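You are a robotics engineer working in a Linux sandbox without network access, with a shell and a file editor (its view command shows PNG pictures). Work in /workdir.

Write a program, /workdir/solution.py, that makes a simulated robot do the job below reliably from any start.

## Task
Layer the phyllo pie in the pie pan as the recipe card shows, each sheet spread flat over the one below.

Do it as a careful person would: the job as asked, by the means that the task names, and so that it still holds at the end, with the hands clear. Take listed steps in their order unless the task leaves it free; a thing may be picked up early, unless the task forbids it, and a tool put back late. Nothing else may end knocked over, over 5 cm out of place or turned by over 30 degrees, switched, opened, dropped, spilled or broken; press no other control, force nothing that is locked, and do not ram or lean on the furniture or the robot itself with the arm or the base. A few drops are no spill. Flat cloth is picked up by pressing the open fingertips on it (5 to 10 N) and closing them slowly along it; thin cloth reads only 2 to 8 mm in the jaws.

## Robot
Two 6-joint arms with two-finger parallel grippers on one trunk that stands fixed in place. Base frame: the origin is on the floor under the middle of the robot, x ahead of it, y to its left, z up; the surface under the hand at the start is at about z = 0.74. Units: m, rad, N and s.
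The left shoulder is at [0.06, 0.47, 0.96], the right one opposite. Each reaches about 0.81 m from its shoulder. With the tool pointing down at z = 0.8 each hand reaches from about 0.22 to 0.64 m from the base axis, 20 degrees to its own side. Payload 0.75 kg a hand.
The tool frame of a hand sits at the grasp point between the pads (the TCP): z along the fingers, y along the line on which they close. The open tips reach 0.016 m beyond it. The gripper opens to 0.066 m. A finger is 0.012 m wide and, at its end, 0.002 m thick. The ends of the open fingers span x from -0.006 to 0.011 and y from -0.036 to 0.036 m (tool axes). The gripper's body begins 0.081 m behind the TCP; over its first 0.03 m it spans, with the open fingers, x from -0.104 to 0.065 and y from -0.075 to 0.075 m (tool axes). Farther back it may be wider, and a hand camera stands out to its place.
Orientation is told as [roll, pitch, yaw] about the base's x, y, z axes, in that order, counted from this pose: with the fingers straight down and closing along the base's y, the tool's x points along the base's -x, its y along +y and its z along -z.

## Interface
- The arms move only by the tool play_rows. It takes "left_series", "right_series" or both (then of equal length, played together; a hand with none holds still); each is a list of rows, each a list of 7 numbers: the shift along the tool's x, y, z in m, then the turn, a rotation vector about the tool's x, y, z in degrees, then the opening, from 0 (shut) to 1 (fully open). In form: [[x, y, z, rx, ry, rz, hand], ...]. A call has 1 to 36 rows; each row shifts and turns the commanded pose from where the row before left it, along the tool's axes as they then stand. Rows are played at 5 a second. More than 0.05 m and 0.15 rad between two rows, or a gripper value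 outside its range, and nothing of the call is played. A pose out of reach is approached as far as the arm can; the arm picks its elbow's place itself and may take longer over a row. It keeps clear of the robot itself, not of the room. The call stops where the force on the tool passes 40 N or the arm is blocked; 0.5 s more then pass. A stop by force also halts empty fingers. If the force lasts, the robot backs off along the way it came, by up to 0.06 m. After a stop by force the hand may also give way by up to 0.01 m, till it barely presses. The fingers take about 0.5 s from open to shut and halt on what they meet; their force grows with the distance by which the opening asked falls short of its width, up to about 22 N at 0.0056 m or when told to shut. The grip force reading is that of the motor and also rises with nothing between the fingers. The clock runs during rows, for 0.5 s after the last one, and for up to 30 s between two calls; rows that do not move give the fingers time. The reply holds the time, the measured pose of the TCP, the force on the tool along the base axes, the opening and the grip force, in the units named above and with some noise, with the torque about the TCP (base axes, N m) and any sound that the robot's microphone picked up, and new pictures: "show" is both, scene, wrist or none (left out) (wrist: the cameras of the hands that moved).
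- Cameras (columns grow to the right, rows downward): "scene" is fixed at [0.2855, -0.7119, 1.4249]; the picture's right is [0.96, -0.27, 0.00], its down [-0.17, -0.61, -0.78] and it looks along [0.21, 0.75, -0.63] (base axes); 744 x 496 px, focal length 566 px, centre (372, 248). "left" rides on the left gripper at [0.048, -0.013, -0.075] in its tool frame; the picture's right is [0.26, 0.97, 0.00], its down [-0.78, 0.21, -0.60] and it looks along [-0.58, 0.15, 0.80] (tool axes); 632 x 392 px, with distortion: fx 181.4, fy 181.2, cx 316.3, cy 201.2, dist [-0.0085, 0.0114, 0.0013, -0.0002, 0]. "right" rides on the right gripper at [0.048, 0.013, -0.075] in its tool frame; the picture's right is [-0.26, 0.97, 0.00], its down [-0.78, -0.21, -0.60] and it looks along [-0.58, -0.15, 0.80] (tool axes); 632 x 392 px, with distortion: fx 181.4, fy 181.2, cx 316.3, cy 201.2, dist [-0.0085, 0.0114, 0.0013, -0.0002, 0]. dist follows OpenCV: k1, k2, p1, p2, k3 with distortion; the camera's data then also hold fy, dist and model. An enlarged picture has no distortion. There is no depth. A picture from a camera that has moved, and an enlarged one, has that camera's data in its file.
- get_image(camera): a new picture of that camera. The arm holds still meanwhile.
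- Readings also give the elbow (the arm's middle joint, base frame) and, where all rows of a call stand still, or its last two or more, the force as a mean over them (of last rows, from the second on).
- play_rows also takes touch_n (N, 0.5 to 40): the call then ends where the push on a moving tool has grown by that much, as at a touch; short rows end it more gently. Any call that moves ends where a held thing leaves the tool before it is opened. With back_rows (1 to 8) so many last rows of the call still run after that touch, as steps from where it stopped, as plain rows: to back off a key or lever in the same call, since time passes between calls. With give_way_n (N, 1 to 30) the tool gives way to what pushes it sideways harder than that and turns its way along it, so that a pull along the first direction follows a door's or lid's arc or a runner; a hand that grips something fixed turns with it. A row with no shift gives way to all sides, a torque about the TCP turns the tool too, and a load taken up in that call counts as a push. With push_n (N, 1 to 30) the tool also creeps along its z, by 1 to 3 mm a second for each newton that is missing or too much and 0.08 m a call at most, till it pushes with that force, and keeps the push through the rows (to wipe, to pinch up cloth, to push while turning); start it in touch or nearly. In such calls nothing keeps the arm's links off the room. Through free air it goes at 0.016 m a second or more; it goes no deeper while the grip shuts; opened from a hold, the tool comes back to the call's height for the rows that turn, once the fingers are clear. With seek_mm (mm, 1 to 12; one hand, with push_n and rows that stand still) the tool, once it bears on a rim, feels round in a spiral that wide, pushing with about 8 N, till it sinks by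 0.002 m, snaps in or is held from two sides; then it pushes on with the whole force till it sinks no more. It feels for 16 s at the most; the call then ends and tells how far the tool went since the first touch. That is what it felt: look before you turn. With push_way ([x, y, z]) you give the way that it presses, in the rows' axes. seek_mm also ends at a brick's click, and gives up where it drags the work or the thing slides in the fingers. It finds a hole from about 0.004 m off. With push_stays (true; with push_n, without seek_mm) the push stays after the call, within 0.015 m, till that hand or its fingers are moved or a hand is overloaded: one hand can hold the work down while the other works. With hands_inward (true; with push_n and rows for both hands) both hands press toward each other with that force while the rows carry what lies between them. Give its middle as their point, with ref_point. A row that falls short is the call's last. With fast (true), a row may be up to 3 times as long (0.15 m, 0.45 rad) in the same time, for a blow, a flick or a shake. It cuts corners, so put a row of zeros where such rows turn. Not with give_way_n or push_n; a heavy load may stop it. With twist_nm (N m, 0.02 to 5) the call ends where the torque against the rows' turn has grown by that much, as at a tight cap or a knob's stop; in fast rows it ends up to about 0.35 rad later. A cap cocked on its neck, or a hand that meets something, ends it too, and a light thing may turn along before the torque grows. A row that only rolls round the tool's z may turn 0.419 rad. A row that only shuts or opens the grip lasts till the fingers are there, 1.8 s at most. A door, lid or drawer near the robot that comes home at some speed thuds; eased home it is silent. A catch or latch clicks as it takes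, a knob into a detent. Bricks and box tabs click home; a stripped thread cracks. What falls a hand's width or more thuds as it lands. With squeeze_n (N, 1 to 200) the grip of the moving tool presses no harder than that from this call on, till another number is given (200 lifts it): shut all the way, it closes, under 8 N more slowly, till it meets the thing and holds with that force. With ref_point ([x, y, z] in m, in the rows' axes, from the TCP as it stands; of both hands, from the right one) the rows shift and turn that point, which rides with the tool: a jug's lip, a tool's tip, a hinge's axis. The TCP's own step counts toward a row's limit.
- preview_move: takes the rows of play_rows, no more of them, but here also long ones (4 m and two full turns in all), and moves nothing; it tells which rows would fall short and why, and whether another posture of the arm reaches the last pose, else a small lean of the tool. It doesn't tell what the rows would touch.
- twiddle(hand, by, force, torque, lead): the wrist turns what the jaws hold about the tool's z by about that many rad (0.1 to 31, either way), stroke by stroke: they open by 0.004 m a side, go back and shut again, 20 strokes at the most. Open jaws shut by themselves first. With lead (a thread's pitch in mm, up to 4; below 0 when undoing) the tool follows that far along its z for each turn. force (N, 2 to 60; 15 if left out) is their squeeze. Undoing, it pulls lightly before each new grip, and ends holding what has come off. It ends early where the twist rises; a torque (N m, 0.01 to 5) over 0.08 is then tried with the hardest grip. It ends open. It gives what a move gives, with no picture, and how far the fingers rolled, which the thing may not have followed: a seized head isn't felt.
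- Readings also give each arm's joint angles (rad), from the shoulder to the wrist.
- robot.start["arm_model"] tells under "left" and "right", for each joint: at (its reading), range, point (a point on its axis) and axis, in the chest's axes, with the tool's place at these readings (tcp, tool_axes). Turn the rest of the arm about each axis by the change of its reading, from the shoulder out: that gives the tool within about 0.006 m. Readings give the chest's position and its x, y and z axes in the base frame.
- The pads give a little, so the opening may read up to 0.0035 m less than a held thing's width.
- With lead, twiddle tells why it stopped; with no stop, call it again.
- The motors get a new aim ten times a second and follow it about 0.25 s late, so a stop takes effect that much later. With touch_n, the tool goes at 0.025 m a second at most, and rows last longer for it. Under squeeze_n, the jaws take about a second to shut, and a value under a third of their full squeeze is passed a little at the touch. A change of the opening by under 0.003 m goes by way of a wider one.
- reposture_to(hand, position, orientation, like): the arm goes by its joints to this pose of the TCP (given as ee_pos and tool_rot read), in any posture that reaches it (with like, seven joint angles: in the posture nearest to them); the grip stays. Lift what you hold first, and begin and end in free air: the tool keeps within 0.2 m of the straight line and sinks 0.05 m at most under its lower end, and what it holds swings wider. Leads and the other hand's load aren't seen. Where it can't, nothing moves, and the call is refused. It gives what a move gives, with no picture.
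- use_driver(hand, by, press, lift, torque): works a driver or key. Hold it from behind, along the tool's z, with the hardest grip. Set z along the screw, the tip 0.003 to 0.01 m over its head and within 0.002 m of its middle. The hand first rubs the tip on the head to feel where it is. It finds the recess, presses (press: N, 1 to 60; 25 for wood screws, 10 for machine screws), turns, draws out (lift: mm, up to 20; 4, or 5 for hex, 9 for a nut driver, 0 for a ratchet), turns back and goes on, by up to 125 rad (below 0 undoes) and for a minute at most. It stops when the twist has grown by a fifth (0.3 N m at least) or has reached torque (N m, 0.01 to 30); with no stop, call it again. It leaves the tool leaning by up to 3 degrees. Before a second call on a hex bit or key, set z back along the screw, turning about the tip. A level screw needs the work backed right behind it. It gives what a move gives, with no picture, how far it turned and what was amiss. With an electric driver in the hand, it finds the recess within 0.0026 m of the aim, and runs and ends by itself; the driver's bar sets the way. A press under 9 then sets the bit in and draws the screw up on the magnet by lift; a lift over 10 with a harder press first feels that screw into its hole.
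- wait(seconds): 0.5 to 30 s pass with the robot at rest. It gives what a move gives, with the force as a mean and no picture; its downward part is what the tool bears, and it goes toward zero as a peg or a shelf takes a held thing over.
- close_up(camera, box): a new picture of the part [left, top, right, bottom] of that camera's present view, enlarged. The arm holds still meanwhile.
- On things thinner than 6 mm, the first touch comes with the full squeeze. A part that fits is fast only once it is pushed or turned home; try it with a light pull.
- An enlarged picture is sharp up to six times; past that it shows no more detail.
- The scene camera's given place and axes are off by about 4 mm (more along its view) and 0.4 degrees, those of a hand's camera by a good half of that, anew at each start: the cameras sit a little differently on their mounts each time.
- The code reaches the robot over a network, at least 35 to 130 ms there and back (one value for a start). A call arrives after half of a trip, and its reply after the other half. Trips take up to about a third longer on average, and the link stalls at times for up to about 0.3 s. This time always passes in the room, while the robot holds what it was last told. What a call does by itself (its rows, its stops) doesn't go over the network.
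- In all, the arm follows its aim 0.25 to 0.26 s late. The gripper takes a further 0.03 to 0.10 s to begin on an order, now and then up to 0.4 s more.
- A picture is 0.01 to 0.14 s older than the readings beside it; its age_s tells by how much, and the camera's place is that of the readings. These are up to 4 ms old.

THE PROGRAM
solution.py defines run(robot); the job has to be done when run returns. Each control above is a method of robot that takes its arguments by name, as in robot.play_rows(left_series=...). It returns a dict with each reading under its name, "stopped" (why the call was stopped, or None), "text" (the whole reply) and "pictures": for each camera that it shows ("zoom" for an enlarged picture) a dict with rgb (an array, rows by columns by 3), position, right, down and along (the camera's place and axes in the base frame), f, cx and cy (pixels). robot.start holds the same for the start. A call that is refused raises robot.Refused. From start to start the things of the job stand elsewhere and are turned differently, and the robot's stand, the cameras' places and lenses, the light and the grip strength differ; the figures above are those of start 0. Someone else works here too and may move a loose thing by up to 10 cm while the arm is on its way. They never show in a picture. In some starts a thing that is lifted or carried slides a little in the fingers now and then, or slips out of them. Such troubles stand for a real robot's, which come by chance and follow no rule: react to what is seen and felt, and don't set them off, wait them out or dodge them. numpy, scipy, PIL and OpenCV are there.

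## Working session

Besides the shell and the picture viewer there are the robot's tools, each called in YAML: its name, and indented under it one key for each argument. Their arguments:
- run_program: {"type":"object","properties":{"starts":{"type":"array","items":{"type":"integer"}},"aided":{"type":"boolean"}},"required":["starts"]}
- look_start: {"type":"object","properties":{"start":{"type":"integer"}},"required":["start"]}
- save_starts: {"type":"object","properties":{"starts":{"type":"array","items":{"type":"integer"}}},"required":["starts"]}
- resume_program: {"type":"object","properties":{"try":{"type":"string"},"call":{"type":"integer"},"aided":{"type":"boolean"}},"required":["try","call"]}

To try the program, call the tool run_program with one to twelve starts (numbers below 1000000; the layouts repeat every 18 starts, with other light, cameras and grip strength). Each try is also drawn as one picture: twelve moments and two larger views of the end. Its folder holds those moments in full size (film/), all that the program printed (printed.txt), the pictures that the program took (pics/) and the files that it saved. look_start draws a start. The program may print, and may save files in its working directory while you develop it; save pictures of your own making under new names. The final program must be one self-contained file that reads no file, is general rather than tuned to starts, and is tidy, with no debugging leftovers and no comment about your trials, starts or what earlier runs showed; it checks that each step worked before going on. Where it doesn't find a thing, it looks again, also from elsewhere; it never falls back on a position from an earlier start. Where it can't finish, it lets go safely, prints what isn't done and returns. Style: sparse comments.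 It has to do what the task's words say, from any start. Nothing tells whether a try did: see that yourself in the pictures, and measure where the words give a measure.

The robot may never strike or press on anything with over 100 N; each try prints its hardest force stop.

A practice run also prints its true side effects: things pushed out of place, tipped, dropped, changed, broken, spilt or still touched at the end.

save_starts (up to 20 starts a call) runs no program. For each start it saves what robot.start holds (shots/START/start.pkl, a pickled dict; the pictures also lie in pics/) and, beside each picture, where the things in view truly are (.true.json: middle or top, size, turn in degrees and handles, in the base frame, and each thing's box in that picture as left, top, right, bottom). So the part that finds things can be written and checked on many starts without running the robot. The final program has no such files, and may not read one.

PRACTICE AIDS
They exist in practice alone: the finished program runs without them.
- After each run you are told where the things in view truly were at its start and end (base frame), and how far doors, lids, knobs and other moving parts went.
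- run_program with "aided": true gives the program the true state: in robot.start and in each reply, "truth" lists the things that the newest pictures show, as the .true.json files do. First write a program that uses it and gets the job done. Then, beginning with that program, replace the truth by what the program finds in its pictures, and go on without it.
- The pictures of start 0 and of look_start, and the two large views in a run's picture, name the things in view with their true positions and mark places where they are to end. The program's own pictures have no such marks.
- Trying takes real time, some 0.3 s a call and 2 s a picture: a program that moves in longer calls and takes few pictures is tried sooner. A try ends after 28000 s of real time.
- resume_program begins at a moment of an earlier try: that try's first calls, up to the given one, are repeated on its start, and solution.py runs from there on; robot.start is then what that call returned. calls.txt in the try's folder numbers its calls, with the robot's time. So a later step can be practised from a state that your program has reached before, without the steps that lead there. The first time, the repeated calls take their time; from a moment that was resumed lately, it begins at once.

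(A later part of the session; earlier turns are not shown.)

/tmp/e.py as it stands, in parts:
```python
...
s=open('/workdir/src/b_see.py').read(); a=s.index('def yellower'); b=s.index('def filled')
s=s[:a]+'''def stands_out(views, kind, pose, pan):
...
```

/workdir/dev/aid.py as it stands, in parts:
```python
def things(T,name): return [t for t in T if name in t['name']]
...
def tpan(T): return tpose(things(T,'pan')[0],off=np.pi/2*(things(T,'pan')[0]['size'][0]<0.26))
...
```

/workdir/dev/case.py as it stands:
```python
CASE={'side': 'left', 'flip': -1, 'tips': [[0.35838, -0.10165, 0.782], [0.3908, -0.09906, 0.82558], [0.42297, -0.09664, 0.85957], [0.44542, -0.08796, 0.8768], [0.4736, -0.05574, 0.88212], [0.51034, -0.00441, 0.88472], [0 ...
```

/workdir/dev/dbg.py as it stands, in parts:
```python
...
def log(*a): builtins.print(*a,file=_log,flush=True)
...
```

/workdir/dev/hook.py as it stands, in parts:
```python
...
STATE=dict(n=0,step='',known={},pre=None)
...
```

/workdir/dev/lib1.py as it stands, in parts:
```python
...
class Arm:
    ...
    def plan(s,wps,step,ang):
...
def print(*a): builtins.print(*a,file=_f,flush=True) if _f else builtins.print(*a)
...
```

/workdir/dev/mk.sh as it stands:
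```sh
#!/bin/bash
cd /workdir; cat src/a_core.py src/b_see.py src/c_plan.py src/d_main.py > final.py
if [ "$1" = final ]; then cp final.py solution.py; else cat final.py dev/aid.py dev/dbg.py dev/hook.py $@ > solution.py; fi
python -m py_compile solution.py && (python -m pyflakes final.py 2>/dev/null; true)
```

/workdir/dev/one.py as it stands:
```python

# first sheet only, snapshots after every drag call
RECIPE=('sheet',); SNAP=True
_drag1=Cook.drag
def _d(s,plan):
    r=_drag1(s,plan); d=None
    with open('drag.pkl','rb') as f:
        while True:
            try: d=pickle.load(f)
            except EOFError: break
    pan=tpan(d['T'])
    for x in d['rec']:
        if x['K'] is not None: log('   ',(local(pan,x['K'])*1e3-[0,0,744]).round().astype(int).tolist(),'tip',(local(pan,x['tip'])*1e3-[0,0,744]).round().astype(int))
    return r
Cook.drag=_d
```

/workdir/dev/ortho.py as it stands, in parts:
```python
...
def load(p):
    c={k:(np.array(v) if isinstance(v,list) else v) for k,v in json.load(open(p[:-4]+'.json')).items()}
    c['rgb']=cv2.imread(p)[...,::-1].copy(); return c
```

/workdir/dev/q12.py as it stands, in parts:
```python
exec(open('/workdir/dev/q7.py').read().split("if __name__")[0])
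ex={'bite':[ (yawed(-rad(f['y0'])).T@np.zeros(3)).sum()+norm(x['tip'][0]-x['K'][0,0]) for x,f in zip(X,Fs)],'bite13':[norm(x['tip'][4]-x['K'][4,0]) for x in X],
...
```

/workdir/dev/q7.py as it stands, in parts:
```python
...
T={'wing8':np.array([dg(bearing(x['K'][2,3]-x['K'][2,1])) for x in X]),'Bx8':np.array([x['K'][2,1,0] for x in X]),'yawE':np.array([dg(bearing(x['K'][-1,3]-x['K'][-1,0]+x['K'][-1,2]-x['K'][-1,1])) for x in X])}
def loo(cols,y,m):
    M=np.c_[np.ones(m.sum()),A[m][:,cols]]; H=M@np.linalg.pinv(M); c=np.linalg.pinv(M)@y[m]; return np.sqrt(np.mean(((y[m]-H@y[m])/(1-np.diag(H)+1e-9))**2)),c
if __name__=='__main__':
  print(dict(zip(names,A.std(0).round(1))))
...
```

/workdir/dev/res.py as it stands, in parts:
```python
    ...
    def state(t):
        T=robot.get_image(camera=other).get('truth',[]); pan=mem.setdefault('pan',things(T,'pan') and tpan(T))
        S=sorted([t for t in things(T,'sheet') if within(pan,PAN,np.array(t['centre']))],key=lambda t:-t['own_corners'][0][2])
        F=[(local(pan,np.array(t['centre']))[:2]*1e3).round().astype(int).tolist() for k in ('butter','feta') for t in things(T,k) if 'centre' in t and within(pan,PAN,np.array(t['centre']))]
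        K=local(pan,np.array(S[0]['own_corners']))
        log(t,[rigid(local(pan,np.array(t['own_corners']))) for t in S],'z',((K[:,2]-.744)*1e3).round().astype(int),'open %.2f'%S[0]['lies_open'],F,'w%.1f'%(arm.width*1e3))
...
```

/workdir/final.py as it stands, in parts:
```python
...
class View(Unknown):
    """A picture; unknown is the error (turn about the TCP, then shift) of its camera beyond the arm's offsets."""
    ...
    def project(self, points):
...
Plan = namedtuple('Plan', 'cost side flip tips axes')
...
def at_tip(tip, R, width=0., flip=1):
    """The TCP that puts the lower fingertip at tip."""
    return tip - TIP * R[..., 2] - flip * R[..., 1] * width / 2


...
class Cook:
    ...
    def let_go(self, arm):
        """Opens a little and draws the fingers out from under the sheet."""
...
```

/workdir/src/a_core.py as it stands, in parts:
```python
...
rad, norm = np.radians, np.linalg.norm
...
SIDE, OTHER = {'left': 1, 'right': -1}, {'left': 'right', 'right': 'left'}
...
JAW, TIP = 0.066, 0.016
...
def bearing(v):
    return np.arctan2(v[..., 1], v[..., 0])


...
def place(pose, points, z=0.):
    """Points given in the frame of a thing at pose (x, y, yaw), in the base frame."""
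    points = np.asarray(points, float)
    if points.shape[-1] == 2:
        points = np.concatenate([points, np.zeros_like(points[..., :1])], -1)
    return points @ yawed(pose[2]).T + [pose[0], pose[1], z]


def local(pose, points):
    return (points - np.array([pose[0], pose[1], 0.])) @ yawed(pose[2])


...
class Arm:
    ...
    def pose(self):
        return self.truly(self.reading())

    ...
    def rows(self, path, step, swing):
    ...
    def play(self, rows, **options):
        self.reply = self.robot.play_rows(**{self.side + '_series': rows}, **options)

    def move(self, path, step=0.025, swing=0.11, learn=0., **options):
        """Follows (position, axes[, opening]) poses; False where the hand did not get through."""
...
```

```bash
cd /workdir && cat > dev/fine.py <<'E'

RECIPE=('sheet',)
def _drag(s,plan):
    arm=s.arms[plan.side]; robot=s.robot; pan=tpan(STATE['T']); ims=[]; other=OTHER[plan.side]
    path=[(at_tip(tip,R),R) for tip,R in zip(plan.tips[1:],plan.axes[2:])]
    def snap(msg,pic=True):
        r=robot.get_image(camera=other); v=View(r['pictures'][other],s.arms[other]); u,w=v.project(place(pan,(-0.02,-0.02),0.78)).astype(int).tolist()
        if pic:
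            z=robot.close_up(camera=other,box=[u-100,max(w-75,0),u+100,max(w-75,0)+150])['pictures']['zoom']['rgb']
            c=robot.start['pictures']['scene']; d=place(pan,(-0.03,-0.02),0.79)-c['position']; u,w=(int(c['f']*d@c[a]/(d@c['along'])+c[b]) for a,b in(('right','cx'),('down','cy')))
            y=robot.close_up(camera='scene',box=[max(u-140,0),max(w-105,0),min(u+140,743),min(w+105,495)])['pictures']['zoom']['rgb']
            ims.append(np.vstack([cv2.resize(x,(300,225),interpolation=cv2.INTER_AREA) for x in(z,y)]))
        S=[t for t in things(r.get('truth',[]),'sheet') if 'own_corners' in t]; t=min(S,key=lambda t:norm(t['centre'][:2]-pan[:2])); p,R=arm.pose()
        log(msg,(local(pan,np.array(t['own_corners']))*1e3-[0,0,744]).round().astype(int).tolist(),t['lies_open'],'tip',(local(pan,p+TIP*R[:,2])*1e3-[0,0,744]).round().astype(int),'az %d pitch %d nb %d ns %d'%tuple(np.degrees([bearing(R[:,2]),np.arcsin(-R[2,2]),bearing(-plan.flip*R[:,1]),np.arccos(-plan.flip*R[2,1])])))
    for a,b in((0,4),(4,8),(8,9),(9,10),(10,11),(11,12),(12,13)):
        arm.move(path[a:b],step=0.012,swing=0.07); snap(b,b>4)
        if b in(10,11,12): robot.wait(seconds=2); snap('  wait',False)
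    cv2.imwrite('seq.png',np.hstack(ims)[...,::-1]); s.let_go(arm)
Cook.drag=_drag
E
dev/mk.sh dev/fine.py
```

```text
(no output)
```

run_program:
  starts: [204]
  aided: true

```text
start 204: the program ran to its end; ended at 55 s after 54 calls; force stops 0; side effects: none; picture: runs/062_start204/film.png
truly, at the start (base frame, m): half phyllo sheet middle [0.429, -0.298, 0.77], its own corners [[0.354, -0.169, 0.763], [0.284, -0.333, 0.763], [0.506, -0.428, 0.77], [0.576, -0.264, 0.77]], 100% lying open; half phyllo sheet middle [0.443, -0.266, 0.77], its own corners [[0.368, -0.137, 0.762], [0.297, -0.301, 0.763], [0.52, -0.396, 0.771], [0.59, -0.232, 0.77]], 100% lying open; half phyllo sheet middle [0.457, -0.234, 0.77], its own corners [[0.381, -0.105, 0.762], [0.311, -0.268, 0.764], [0.533, -0.364, 0.771], [0.603, -0.2, 0.77]], 100% lying open; butter pat middle [0.442, 0.459, 0.745], turned -168.0 degrees; butter pat middle [0.336, 0.234, 0.745], turned -144.0 degrees; feta slice middle [0.513, 0.338, 0.753], turned 178.0 degrees; feta slice middle [0.306, 0.332, 0.745], turned -75.0 degrees; pie pan middle [0.418, 0.052, 0.752], turned -89.0 degrees; dough board middle [0.461, -0.274, 0.755], turned -113.0 degrees; filling board middle [0.511, 0.304, 0.744], turned -94.0 degrees
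truly, at the end (base frame, m): half phyllo sheet middle [0.429, -0.297, 0.769], its own corners [[0.355, -0.167, 0.761], [0.284, -0.33, 0.76], [0.504, -0.427, 0.77], [0.576, -0.264, 0.77]], 100% lying open; half phyllo sheet middle [0.443, -0.26, 0.77], its own corners [[0.372, -0.129, 0.762], [0.298, -0.291, 0.759], [0.516, -0.392, 0.771], [0.591, -0.23, 0.77]], 100% lying open; half phyllo sheet middle [0.412, 0.04, 0.745], its own corners [[0.297, 0.128, 0.765], [0.289, -0.047, 0.744], [0.532, -0.052, 0.744], [0.535, 0.126, 0.744]], 100% lying open; butter pat middle [0.442, 0.459, 0.745], turned -168.0 degrees; butter pat middle [0.336, 0.234, 0.745], turned -144.0 degrees; feta slice middle [0.513, 0.338, 0.753], turned 178.0 degrees; feta slice middle [0.306, 0.332, 0.745], turned -75.0 degrees; pie pan middle [0.418, 0.052, 0.752], turned -89.0 degrees
The pie is layered.
```

```bash
cd /workdir && d=$(ls -d runs/06[2-9]_start204 | tail -1); echo $d; cat $d/log.txt | cut -c1-170; cp $d/seq.png /tmp/m.png
```

```text
runs/062_start204
room pan -2,2,0 board ? mat ?
4 [[2, -127, 155], [-115, -211, 58], [70, -352, 27], [177, -210, 24]] 0.82 tip [  19 -138  137] az -14 pitch 40 nb -53 ns 47
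8 [[-26, 14, 140], [-113, -88, 32], [109, -181, 0], [175, -18, 17]] 0.85 tip [ -7  10 122] az 8 pitch 45 nb -30 ns 52
9 [[-35, 18, 136], [-116, -84, 24], [109, -170, 11], [167, -2, 18]] 0.84 tip [-16  15 118] az 14 pitch 45 nb -26 ns 53
10 [[-41, 31, 130], [-119, -87, 29], [110, -136, 27], [140, 33, 11]] 0.78 tip [-24  30 111] az 15 pitch 44 nb -26 ns 53
  wait [[-41, 32, 130], [-117, -88, 30], [110, -136, 27], [140, 33, 11]] 0.78 tip [-24  30 111] az 15 pitch 44 nb -26 ns 53
11 [[-64, 45, 107], [-124, -83, 8], [112, -112, 23], [133, 57, 0]] 0.86 tip [-45  43  89] az 15 pitch 45 nb -27 ns 54
  wait [[-62, 44, 109], [-123, -86, 10], [118, -108, 12], [130, 69, 0]] 0.88 tip [-45  43  89] az 15 pitch 45 nb -27 ns 54
12 [[-91, 65, 74], [-119, -95, 2], [124, -107, 5], [131, 71, 0]] 0.99 tip [-70  61  59] az 9 pitch 40 nb -29 ns 47
  wait [[-90, 65, 75], [-119, -95, 2], [124, -107, 5], [131, 71, 0]] 0.99 tip [-70  61  59] az 9 pitch 40 nb -29 ns 47
13 [[-103, 74, 47], [-139, -88, 13], [103, -106, 1], [114, 71, 10]] 0.99 tip [-91  73  24] az 26 pitch 58 nb -31 ns 71
sheet r+1 c 20 s6,42 g8,35 e50,58 sw0 => open 1.00 short -3 mid -5,-13 yaw -2 z [21  0  0  0] f1.07
The pie is layered.
end t 55 1.00 -5,-13 -2 | 1.00 6,-349 -25 | 1.00 21,-313 -26
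```

View /tmp/m.png

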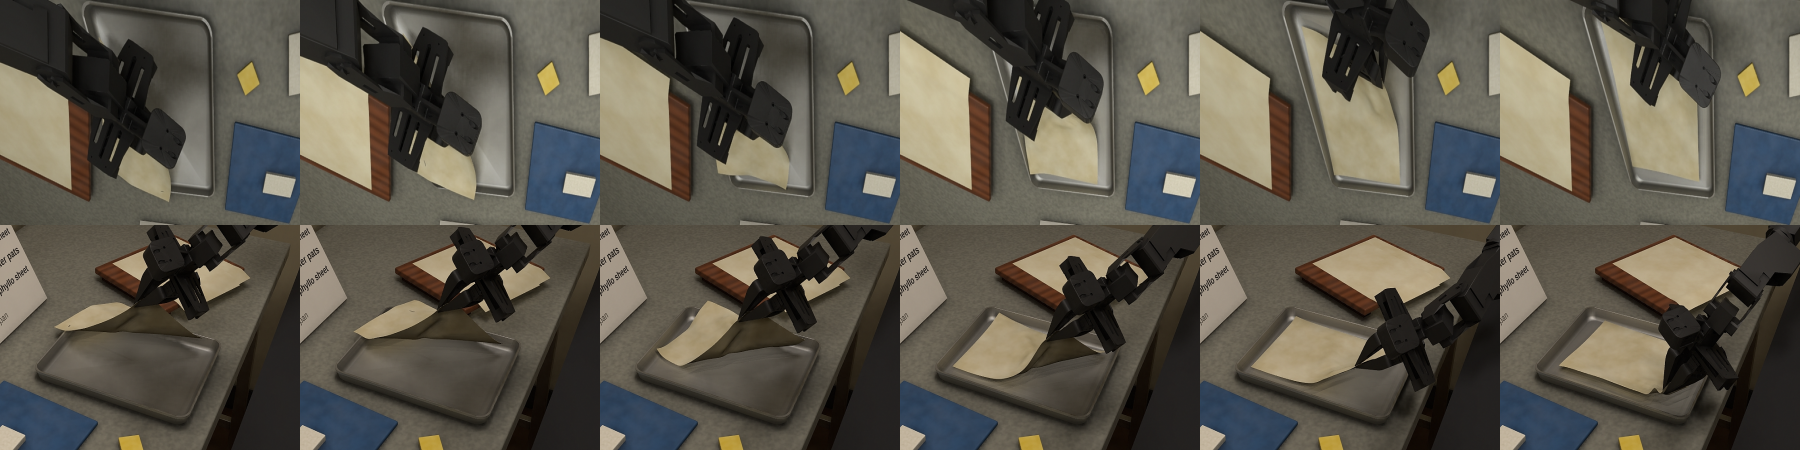

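```bash
cd /workdir && export OMP_NUM_THREADS=1 OPENBLAS_NUM_THREADS=1 && cat > dev/dump.py <<'E'

_dragd=Cook.drag
def _dd(s,plan):
    arm=s.arms[plan.side]; states=[]; play=arm.play
    def keep(*a,**k):
        states.append(dict(n=s.robot.n,goal=arm.goal,command=arm.command,lift=arm.lift,trim=arm.trim,opening=arm.opening,rest=arm.rest,seen_from=arm.seen_from)); return play(*a,**k)
    arm.play=keep
    try: r=_dragd(s,plan)
    finally: del arm.play
    with open('state.pkl','ab') as f: pickle.dump(dict(states=states,offsets=arm.offsets.value,plan=tuple(plan),pan=s.pan.pose,tpan=tpan(STATE['T']),board=s.board.pose,level=s.level),f)
    return r
Cook.drag=_dd
E
dev/mk.sh dev/one.py dev/dump.py; python - <<'E'
import pickle,numpy as np
X=pickle.load(open('/tmp/q6.pkl','rb'))
for k in(1,2,3):
    v=sorted((round(x['K'][3,2:,0].mean()),round(x['K'][4,2:,0].mean()),x['r'],x['n']) for x in X if x['k']==k); print(k,len(v),v[:7],np.median([a[:2] for a in v],0))
E
```

```text
1 73 [(94, 40, '039', 42), (120, 120, '057', 192), (121, 116, '043', 117), (122, 111, '037', 52), (122, 116, '037', 48), (122, 117, '043', 118), (122, 123, '057', 190)] [136. 123.]
2 70 [(78, 61, '038', 51), (96, 85, '043', 110), (114, 109, '042', 60), (116, 115, '057', 186), (124, 110, '042', 78), (124, 113, '043', 118), (125, 111, '042', 66)] [137. 121.]
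3 47 [(104, 113, '057', 186), (118, 112, '042', 66), (126, 117, '042', 60), (129, 115, '042', 78), (130, 123, '039', 48), (130, 124, '057', 192), (131, 91, '038', 36)] [137. 122.]
```

run_program:
  starts: [204]
  aided: true

```text
start 204: the program ran to its end; ended at 63 s after 55 calls; force stops 0; side effects: none; picture: runs/063_start204/film.png
truly, at the start (base frame, m): half phyllo sheet middle [0.429, -0.298, 0.77], its own corners [[0.354, -0.169, 0.763], [0.284, -0.333, 0.763], [0.506, -0.428, 0.77], [0.576, -0.264, 0.77]], 100% lying open; half phyllo sheet middle [0.443, -0.266, 0.77], its own corners [[0.368, -0.137, 0.762], [0.297, -0.301, 0.763], [0.52, -0.396, 0.771], [0.59, -0.232, 0.77]], 100% lying open; half phyllo sheet middle [0.457, -0.234, 0.77], its own corners [[0.381, -0.105, 0.762], [0.311, -0.268, 0.764], [0.533, -0.364, 0.771], [0.603, -0.2, 0.77]], 100% lying open; butter pat middle [0.442, 0.459, 0.745], turned -168.0 degrees; butter pat middle [0.336, 0.234, 0.745], turned -144.0 degrees; feta slice middle [0.513, 0.338, 0.753], turned 178.0 degrees; feta slice middle [0.306, 0.332, 0.745], turned -75.0 degrees; pie pan middle [0.418, 0.052, 0.752], turned -89.0 degrees; dough board middle [0.461, -0.274, 0.755], turned -113.0 degrees; filling board middle [0.511, 0.304, 0.744], turned -94.0 degrees
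truly, at the end (base frame, m): half phyllo sheet middle [0.429, -0.298, 0.77], its own corners [[0.354, -0.169, 0.762], [0.283, -0.332, 0.763], [0.505, -0.428, 0.77], [0.576, -0.264, 0.77]], 100% lying open; half phyllo sheet middle [0.443, -0.265, 0.77], its own corners [[0.369, -0.136, 0.761], [0.297, -0.299, 0.763], [0.519, -0.395, 0.771], [0.59, -0.232, 0.77]], 100% lying open; half phyllo sheet middle [0.335, 0.05, 0.752], its own corners [[0.227, 0.127, 0.774], [0.222, -0.036, 0.756], [0.457, -0.033, 0.744], [0.446, 0.145, 0.744]], 96% lying open; butter pat middle [0.442, 0.459, 0.745], turned -168.0 degrees; butter pat middle [0.336, 0.234, 0.745], turned -144.0 degrees; feta slice middle [0.513, 0.338, 0.753], turned 178.0 degrees; feta slice middle [0.306, 0.332, 0.745], turned -75.0 degrees; pie pan middle [0.418, 0.052, 0.752], turned -89.0 degrees
Stopped: cannot see the sheet lie spread in the pan. Not done: sheet.
```

```bash
cd /workdir && d=$(ls -d runs/06[2-9]_start204 | tail -1); echo $d; cat $d/log.txt | cut -c1-170; grep drag $d/rows.txt | cut -c1-90
```

```text
runs/063_start204
room pan -2,2,1 board ? mat ?
    [[-41, -162, 55], [-113, -316, 22], [111, -411, 27], [180, -247, 26]] tip [ -17 -172   40]
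    [[0, -130, 158], [-115, -206, 50], [82, -341, 27], [175, -190, 22]] tip [  19 -138  138]
    [[-27, 9, 143], [-116, -71, 20], [102, -157, -4], [142, 2, 23]] tip [ -7  10 122]
    [[-90, 62, 80], [-155, -64, 25], [79, -87, 0], [78, 91, 0]] tip [-69  61  61]
    [[-104, 70, 51], [-158, 19, 112], [9, -91, 0], [26, 86, 0]] tip [-89  73  27]
    [[-133, 72, 73], [-195, -71, 40], [32, -88, 0], [27, 91, 0]] tip [-113   52   39]
    [[-190, 78, 30], [-198, -85, 11], [38, -86, 0], [30, 92, 0]] tip [-112   54  142]
  OUTLOOK 3
sheet r+1 c 20 s6,42 g8,35 e50,58 sw2 w1.2-1.2 => open 0.96 short -20 mid -80,0 yaw 2 z [30 12  0  0] f0.85
Stopped: cannot see the sheet lie spread in the pan. Not done: sheet.
end t 63 0.96 -80,0 2 | 1.00 5,-350 -24 | 1.00 20,-318 -24
18 05drag r 14 t25.8 p [430 -88 891] F [-2 -5  1] w 1.2 gf 33.1 ask 0.00 
20 05drag r 18 t30.1 p [402  54 873] F [ 4 10 -3] w 1.2 gf 33.3 ask 0.00 
22 05drag r 12 t33.2 p [340 104 812] F [-3 -9  2] w 1.2 gf 32.8 ask 0.00 
24 05drag r 6 t35.1 p [323 114 780] F [ 3 10 -2] w 1.2 gf 32.5 ask 0.00 
26 05drag r 6 t37.1 p [300  92 793] F [ 1  9 -2] w 20.0 gf 0.0 ask 0.30 
28 05drag r 7 t39.2 p [300  95 895] F [ 0  0 -3] w 20.0 gf 0.0 ask 0.30 
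```

```bash
cd /workdir && cat > dev/mkcase.py <<'E'
# python dev/mkcase.py RUN dragindex callindex -> dev/case.py
import sys,pickle,glob,numpy as np
f=open(glob.glob('/workdir/runs/%s*/state.pkl'%sys.argv[1])[0],'rb')
for _ in range(int(sys.argv[2])+1): d=pickle.load(f)
st=d['states'][int(sys.argv[3])]; print('resume at call',st['n'])
def L(x): return x.tolist() if isinstance(x,np.ndarray) else [L(a) for a in x] if isinstance(x,(list,tuple)) else x if isinstance(x,(str,int)) else float(x)
C={k:L(v) for k,v in {**st,**{k:v for k,v in d.items() if k!='states'}}.items()}
open('/workdir/dev/case.py','w').write('\nCASE=%r\n'%C)
E
cat > dev/lab.py <<'E'

def setup(robot):
    C={k:(np.array(v) if k in('lift','trim','rest','seen_from','offsets','pan','tpan','board') else v) for k,v in CASE.items()}
    cost,side,flip,tips,axes=C['plan']; plan=Plan(cost,side,flip,[np.array(t) for t in tips],[np.array(a) for a in axes])
    cook=Cook(robot); arm=cook.arms[side]; arm.offsets.value=C['offsets']
    for k in('lift','trim','rest','seen_from','opening'): setattr(arm,k,C[k])
    arm.goal,arm.command=(tuple(map(np.array,C[k])) for k in('goal','command'))
    path=[(at_tip(tip,R),R) for tip,R in zip(plan.tips[1:],plan.axes[2:])]; pan=C['tpan']; ims=[]
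    def snap(msg,pic=True):
        r=robot.get_image(camera='scene'); c=r['pictures']['scene']; STATE['T']=r['truth']
        if pic:
            d=place(pan,(-0.05,-0.0),0.79)-c['position']; u,w=(int(c['f']*d@c[a]/(d@c['along'])+c[b]) for a,b in(('right','cx'),('down','cy')))
            y=robot.close_up(camera='scene',box=[max(u-130,0),max(w-100,0),min(u+130,743),min(w+100,495)])['pictures']['zoom']['rgb']
            ims.append(cv2.resize(y,(390,300),interpolation=cv2.INTER_AREA)); L=ims+[0*ims[0]]*(-len(ims)%4); cv2.imwrite('seq.png',np.vstack([np.hstack(L[i:i+4]) for i in range(0,len(L),4)])[...,::-1])
        S=[t for t in things(r.get('truth',[]),'sheet') if 'own_corners' in t]; t=max(S,key=lambda t:t['own_corners'][0][2]+t['centre'][1]); p,R=arm.pose()
        log(msg,(local(pan,np.array(t['own_corners']))*1e3-[0,0,744]).round().astype(int).tolist(),t['lies_open'],'tip',(local(pan,p+TIP*R[:,2])*1e3-[0,0,744]).round().astype(int),'az %d pitch %d nb %d ns %d'%tuple(np.degrees([bearing(R[:,2]),np.arcsin(-R[2,2]),bearing(-plan.flip*R[:,1]),np.arccos(-plan.flip*R[2,1])])))
    return cook,arm,plan,path,snap
E
cat > dev/e1.py <<'E'

def _run(robot):
    cook,arm,plan,path,snap=setup(robot)
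    arm.move(path[8:12],step=0.012,swing=0.07); snap('12'); robot.wait(seconds=1); snap('wait')
    for r in arm.rows(path[12:],0.012,0.07): arm.play([r[0]]); snap('row')
E
python dev/mkcase.py 063 0 2; dev/mk.sh dev/case.py dev/lab.py dev/e1.py
```

```text
resume at call 21
```

resume_program:
  try: "063_start204"
  call: 21
  aided: true

```text
start 204: the program ran to its end; ended at 42 s after 24 calls; force stops 0; side effects: pie sheet is still touched; picture: runs/064_start204/film.png
truly, at the start (base frame, m): half phyllo sheet middle [0.429, -0.298, 0.77], its own corners [[0.354, -0.169, 0.763], [0.284, -0.333, 0.763], [0.506, -0.428, 0.77], [0.576, -0.264, 0.77]], 100% lying open; half phyllo sheet middle [0.443, -0.266, 0.77], its own corners [[0.368, -0.137, 0.762], [0.297, -0.301, 0.763], [0.52, -0.396, 0.771], [0.59, -0.232, 0.77]], 100% lying open; half phyllo sheet middle [0.457, -0.234, 0.77], its own corners [[0.381, -0.105, 0.762], [0.311, -0.268, 0.764], [0.533, -0.364, 0.771], [0.603, -0.2, 0.77]], 100% lying open; butter pat middle [0.442, 0.459, 0.745], turned -168.0 degrees; butter pat middle [0.336, 0.234, 0.745], turned -144.0 degrees; feta slice middle [0.513, 0.338, 0.753], turned 178.0 degrees; feta slice middle [0.306, 0.332, 0.745], turned -75.0 degrees; pie pan middle [0.418, 0.052, 0.752], turned -89.0 degrees; dough board middle [0.461, -0.274, 0.755], turned -113.0 degrees; filling board middle [0.511, 0.304, 0.744], turned -94.0 degrees
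truly, at the end (base frame, m): half phyllo sheet middle [0.429, -0.298, 0.77], its own corners [[0.354, -0.169, 0.762], [0.283, -0.332, 0.763], [0.505, -0.428, 0.77], [0.576, -0.264, 0.77]], 100% lying open; half phyllo sheet middle [0.443, -0.265, 0.77], its own corners [[0.369, -0.136, 0.761], [0.297, -0.299, 0.763], [0.519, -0.395, 0.771], [0.59, -0.232, 0.77]], 100% lying open; half phyllo sheet middle [0.34, 0.07, 0.764], its own corners [[0.312, 0.12, 0.795], [0.268, 0.064, 0.856], [0.436, -0.031, 0.744], [0.44, 0.147, 0.744]], 63% lying open; butter pat middle [0.442, 0.459, 0.745], turned -168.0 degrees; butter pat middle [0.336, 0.234, 0.745], turned -144.0 degrees; feta slice middle [0.513, 0.338, 0.753], turned 178.0 degrees; feta slice middle [0.306, 0.332, 0.745], turned -75.0 degrees; pie pan middle [0.418, 0.052, 0.752], turned -89.0 degrees; filling board middle [0.511, 0.304, 0.744], turned -94.0 degrees; dough board middle [0.461, -0.274, 0.755], turned -113.0 degrees; recipe card middle [0.77, 0.14, 0.873], turned -90.0 degrees
```

```bash
cd /workdir && d=$(ls -d runs/0*_start204 | tail -1); echo $d; cat $d/log.txt | cut -c1-170; cp $d/seq.png /tmp/m.png
```

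```text
runs/064_start204
12 [[-90, 62, 80], [-156, -63, 24], [78, -87, 0], [77, 91, 0]] 0.86 tip [-69  61  61] az 9 pitch 45 nb -27 ns 51
wait [[-91, 62, 80], [-157, -62, 24], [79, -86, 0], [77, 92, 0]] 0.86 tip [-69  61  61] az 9 pitch 45 nb -27 ns 51
row [[-95, 62, 70], [-172, -60, 35], [59, -82, 0], [52, 96, 0]] 0.83 tip [-75  62  50] az 10 pitch 47 nb -28 ns 54
row [[-98, 65, 70], [-188, -46, 34], [41, -91, 0], [51, 87, 0]] 0.83 tip [-78  65  49] az 13 pitch 49 nb -29 ns 58
row [[-98, 65, 66], [-197, -35, 51], [19, -103, 0], [47, 72, 0]] 0.82 tip [-80  66  43] az 15 pitch 52 nb -30 ns 61
row [[-102, 68, 60], [-186, -32, 69], [11, -100, 0], [39, 75, 0]] 0.78 tip [-85  69  37] az 18 pitch 54 nb -31 ns 65
row [[-104, 69, 55], [-167, -16, 95], [18, -88, 0], [31, 89, 0]] 0.74 tip [-87  71  31] az 22 pitch 56 nb -32 ns 68
row [[-104, 70, 51], [-152, 16, 111], [17, -83, 0], [24, 95, 0]] 0.62 tip [-89  73  27] az 26 pitch 58 nb -33 ns 72
end t 42 0.62 -54,24 -14 | 1.00 5,-350 -24 | 1.00 20,-318 -24
```

View /tmp/m.png

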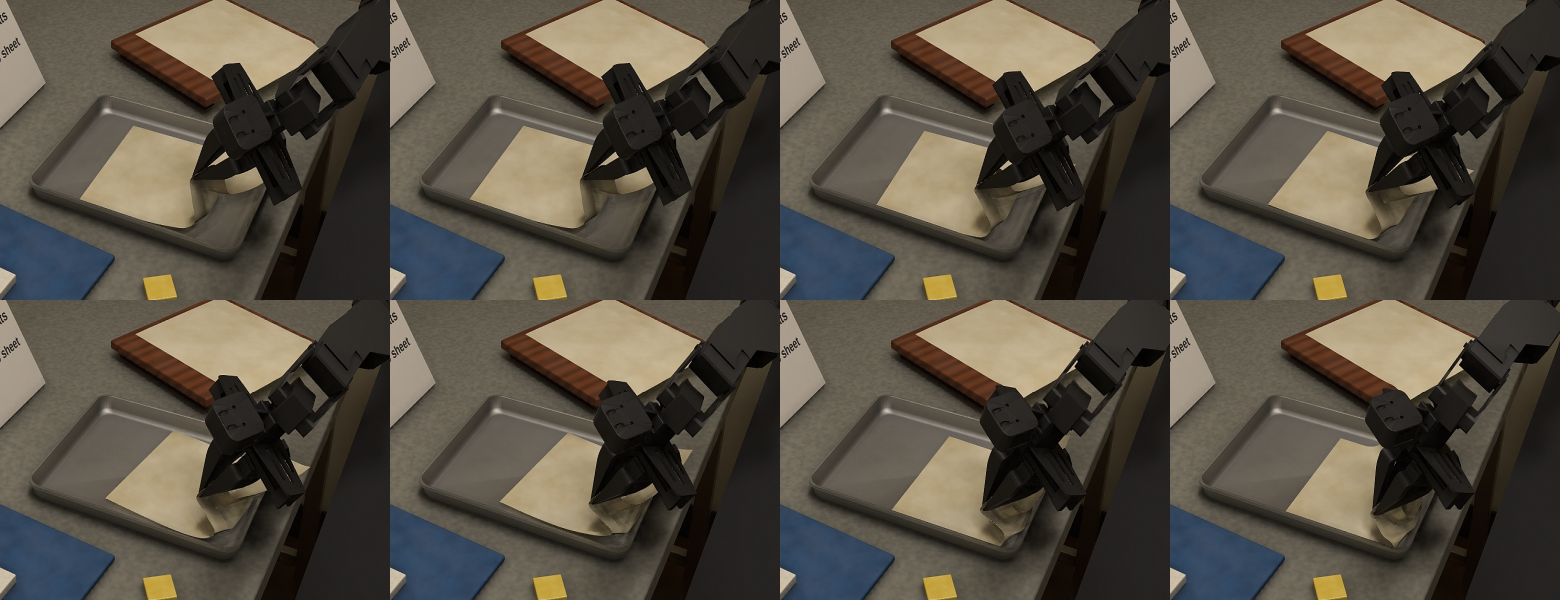

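```bash
cd /workdir && export OMP_NUM_THREADS=1 OPENBLAS_NUM_THREADS=1 && cat > dev/e1.py <<'E'

def _run(robot):
    cook,arm,plan,path,snap=setup(robot); snap('8')
    for i in range(8,13): arm.move(path[i:i+1],step=0.012,swing=0.07); snap(i+1)
E
dev/mk.sh dev/case.py dev/lab.py dev/e1.py; cat > dev/q13.py <<'E'
exec(open('/workdir/dev/q7.py').read().split("if __name__")[0])
ex={'ns12':[dg(np.arccos(-x['flip']*x['R'][3][2,1])) for x in X],'nb12':[dg(bearing(-x['flip']*x['R'][3][:,1])) for x in X],'tx12':[x['tip'][3][0] for x in X],'tz12':[x['tip'][3][2] for x in X],'wing8':T['wing8'],'far8':[x['K'][2,2:,0].mean() for x in X]}
names+=list(ex); A=np.c_[A,np.array(list(ex.values()),float).T]
y=np.array([242-norm(x['K'][3,0]-x['K'][3,3]) for x in X]); print(np.percentile(y,(5,25,50,75,95,100)))
typ=np.array([x['side'][0]+'%+d'%x['flip'] for x in X])
for t in('l+1','r+1','l-1'): m=typ==t; print(t,m.sum(),'slack',np.percentile(y[m],(25,50,75,90,100)),{n:round(A[m,names.index(n)].mean()) for n in('nb0','ns0','nb4','ns4','nb8','ns8','nb12','ns12','far8')})
for i in np.argsort(-y)[:10]: print(X[i]['r'],X[i]['n'],X[i]['k'],typ[i],round(y[i]),{n:round(A[i,names.index(n)]) for n in('y0','nb8','ns8','nb12','ns12','wing8','far8','tx12','tz12')})
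y=np.minimum(y,30); m=np.ones(len(X),bool); cols=[]; print(y.std())
for _ in range(5):
    j=min((j for j in range(len(names)) if j not in cols),key=lambda j:loo(cols+[j],y,m)[0]); cols.append(j); e,c=loo(cols,y,m); print('   %.1f'%e,' '.join('%s %.2f'%(names[j],v) for j,v in zip(cols,c[1:])))
E
python dev/q13.py
```

```text
[ 5.5  8.6 11.5 17.1 26.5 94. ]
l+1 84 slack [ 7.7 10.6 15.3 20.4 29.8] {'nb0': -41, 'ns0': 46, 'nb4': -59, 'ns4': 48, 'nb8': -41, 'ns8': 48, 'nb12': -37, 'ns12': 45, 'far8': 146}
r+1 85 slack [ 9.4 12.6 18.1 21.9 94. ] {'nb0': -26, 'ns0': 48, 'nb4': -61, 'ns4': 53, 'nb8': -47, 'ns8': 56, 'nb12': -36, 'ns12': 49, 'far8': 165}
l-1 20 slack [ 9.1 11.3 18.4 24.4 27.5] {'nb0': -31, 'ns0': 43, 'nb4': -60, 'ns4': 50, 'nb8': -43, 'ns8': 51, 'nb12': -33, 'ns12': 50, 'far8': 161}
038 51 2 r+1 94 {'y0': 20, 'nb8': -38, 'ns8': 59, 'nb12': -23, 'ns12': 56, 'wing8': 33, 'far8': 149, 'tx12': -71, 'tz12': 64}
039 42 1 r+1 47 {'y0': -22, 'nb8': -35, 'ns8': 52, 'nb12': -24, 'ns12': 55, 'wing8': 14, 'far8': 149, 'tx12': -65, 'tz12': 61}
043 110 2 r+1 43 {'y0': -21, 'nb8': -42, 'ns8': 54, 'nb12': -38, 'ns12': 47, 'wing8': 10, 'far8': 116, 'tx12': -63, 'tz12': 66}
037 52 1 l+1 30 {'y0': -1, 'nb8': -40, 'ns8': 50, 'nb12': -41, 'ns12': 44, 'wing8': 3, 'far8': 132, 'tx12': -61, 'tz12': 63}
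038 37 1 l+1 30 {'y0': -12, 'nb8': -38, 'ns8': 44, 'nb12': -37, 'ns12': 42, 'wing8': 15, 'far8': 169, 'tx12': -63, 'tz12': 64}
039 49 1 l-1 28 {'y0': 17, 'nb8': -37, 'ns8': 51, 'nb12': -34, 'ns12': 53, 'wing8': 28, 'far8': 187, 'tx12': -67, 'tz12': 66}
042 87 2 r+1 27 {'y0': 17, 'nb8': -63, 'ns8': 80, 'nb12': -44, 'ns12': 70, 'wing8': 23, 'far8': 180, 'tx12': -71, 'tz12': 61}
057 192 1 l-1 27 {'y0': -12, 'nb8': -41, 'ns8': 58, 'nb12': -32, 'ns12': 65, 'wing8': 21, 'far8': 164, 'tx12': -71, 'tz12': 63}
037 49 1 l+1 27 {'y0': 9, 'nb8': -42, 'ns8': 45, 'nb12': -37, 'ns12': 46, 'wing8': 22, 'far8': 164, 'tx12': -72, 'tz12': 64}
057 186 3 l+1 27 {'y0': -24, 'nb8': -32, 'ns8': 52, 'nb12': -35, 'ns12': 49, 'wing8': 14, 'far8': 132, 'tx12': -76, 'tz12': 71}
6.263895326522691
   6.0 tz12 -0.46
   5.7 tz12 -0.54 bx -0.25
   5.5 tz12 -0.44 bx -0.40 tx12 0.36
   5.2 tz12 -0.39 bx -0.40 tx12 0.40 ns12 0.26
   5.1 tz12 -0.41 bx -0.53 tx12 0.45 ns12 0.28 ns0 -0.13
```

resume_program:
  try: "063_start204"
  call: 21
  aided: true

```text
start 204: the program ran to its end; ended at 39 s after 17 calls; force stops 0; side effects: pie sheet is still touched; picture: runs/065_start204/film.png
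truly, at the start (base frame, m): half phyllo sheet middle [0.429, -0.298, 0.77], its own corners [[0.354, -0.169, 0.763], [0.284, -0.333, 0.763], [0.506, -0.428, 0.77], [0.576, -0.264, 0.77]], 100% lying open; half phyllo sheet middle [0.443, -0.266, 0.77], its own corners [[0.368, -0.137, 0.762], [0.297, -0.301, 0.763], [0.52, -0.396, 0.771], [0.59, -0.232, 0.77]], 100% lying open; half phyllo sheet middle [0.457, -0.234, 0.77], its own corners [[0.381, -0.105, 0.762], [0.311, -0.268, 0.764], [0.533, -0.364, 0.771], [0.603, -0.2, 0.77]], 100% lying open; butter pat middle [0.442, 0.459, 0.745], turned -168.0 degrees; butter pat middle [0.336, 0.234, 0.745], turned -144.0 degrees; feta slice middle [0.513, 0.338, 0.753], turned 178.0 degrees; feta slice middle [0.306, 0.332, 0.745], turned -75.0 degrees; pie pan middle [0.418, 0.052, 0.752], turned -89.0 degrees; dough board middle [0.461, -0.274, 0.755], turned -113.0 degrees; filling board middle [0.511, 0.304, 0.744], turned -94.0 degrees
truly, at the end (base frame, m): half phyllo sheet middle [0.429, -0.298, 0.77], its own corners [[0.354, -0.169, 0.762], [0.283, -0.332, 0.763], [0.505, -0.428, 0.77], [0.576, -0.264, 0.77]], 100% lying open; half phyllo sheet middle [0.443, -0.265, 0.77], its own corners [[0.369, -0.136, 0.761], [0.297, -0.299, 0.763], [0.519, -0.395, 0.771], [0.59, -0.232, 0.77]], 100% lying open; half phyllo sheet middle [0.339, 0.068, 0.765], its own corners [[0.313, 0.12, 0.794], [0.262, 0.068, 0.851], [0.428, -0.039, 0.744], [0.443, 0.138, 0.744]], 61% lying open; butter pat middle [0.442, 0.459, 0.745], turned -168.0 degrees; butter pat middle [0.336, 0.234, 0.745], turned -144.0 degrees; feta slice middle [0.513, 0.338, 0.753], turned 178.0 degrees; feta slice middle [0.306, 0.332, 0.745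], turned -75.0 degrees; pie pan middle [0.418, 0.052, 0.752], turned -89.0 degrees; filling board middle [0.511, 0.304, 0.744], turned -94.0 degrees; dough board middle [0.461, -0.274, 0.755], turned -113.0 degrees; recipe card middle [0.77, 0.14, 0.873], turned -90.0 degrees
```

```bash
cd /workdir; d=$(ls -d runs/0*_start204 | tail -1); echo $d; cat $d/log.txt | cut -c1-170; cp $d/seq.png /tmp/m.png
```

```text
runs/065_start204
8 [[-28, 9, 143], [-118, -73, 23], [103, -156, 1], [141, 7, 19]] 0.78 tip [ -7  10 122] az 8 pitch 45 nb -34 ns 54
9 [[-40, 17, 133], [-119, -84, 26], [108, -150, 3], [139, 16, 7]] 0.8 tip [-16  16 116] az 8 pitch 40 nb -26 ns 46
10 [[-47, 29, 130], [-118, -68, 9], [107, -140, 18], [138, 31, 0]] 0.81 tip [-24  29 111] az 9 pitch 40 nb -26 ns 46
11 [[-68, 43, 107], [-127, -74, 0], [108, -109, 19], [120, 64, 0]] 0.87 tip [-45  43  90] az 9 pitch 40 nb -28 ns 47
12 [[-90, 62, 80], [-155, -63, 26], [81, -85, 0], [77, 93, 0]] 0.86 tip [-69  61  61] az 8 pitch 45 nb -27 ns 51
13 [[-104, 70, 50], [-156, 19, 107], [8, -91, 0], [26, 86, 0]] 0.6 tip [-89  73  26] az 26 pitch 58 nb -33 ns 72
end t 38 0.60 -56,21 -18 | 1.00 5,-350 -24 | 1.00 20,-318 -24
```

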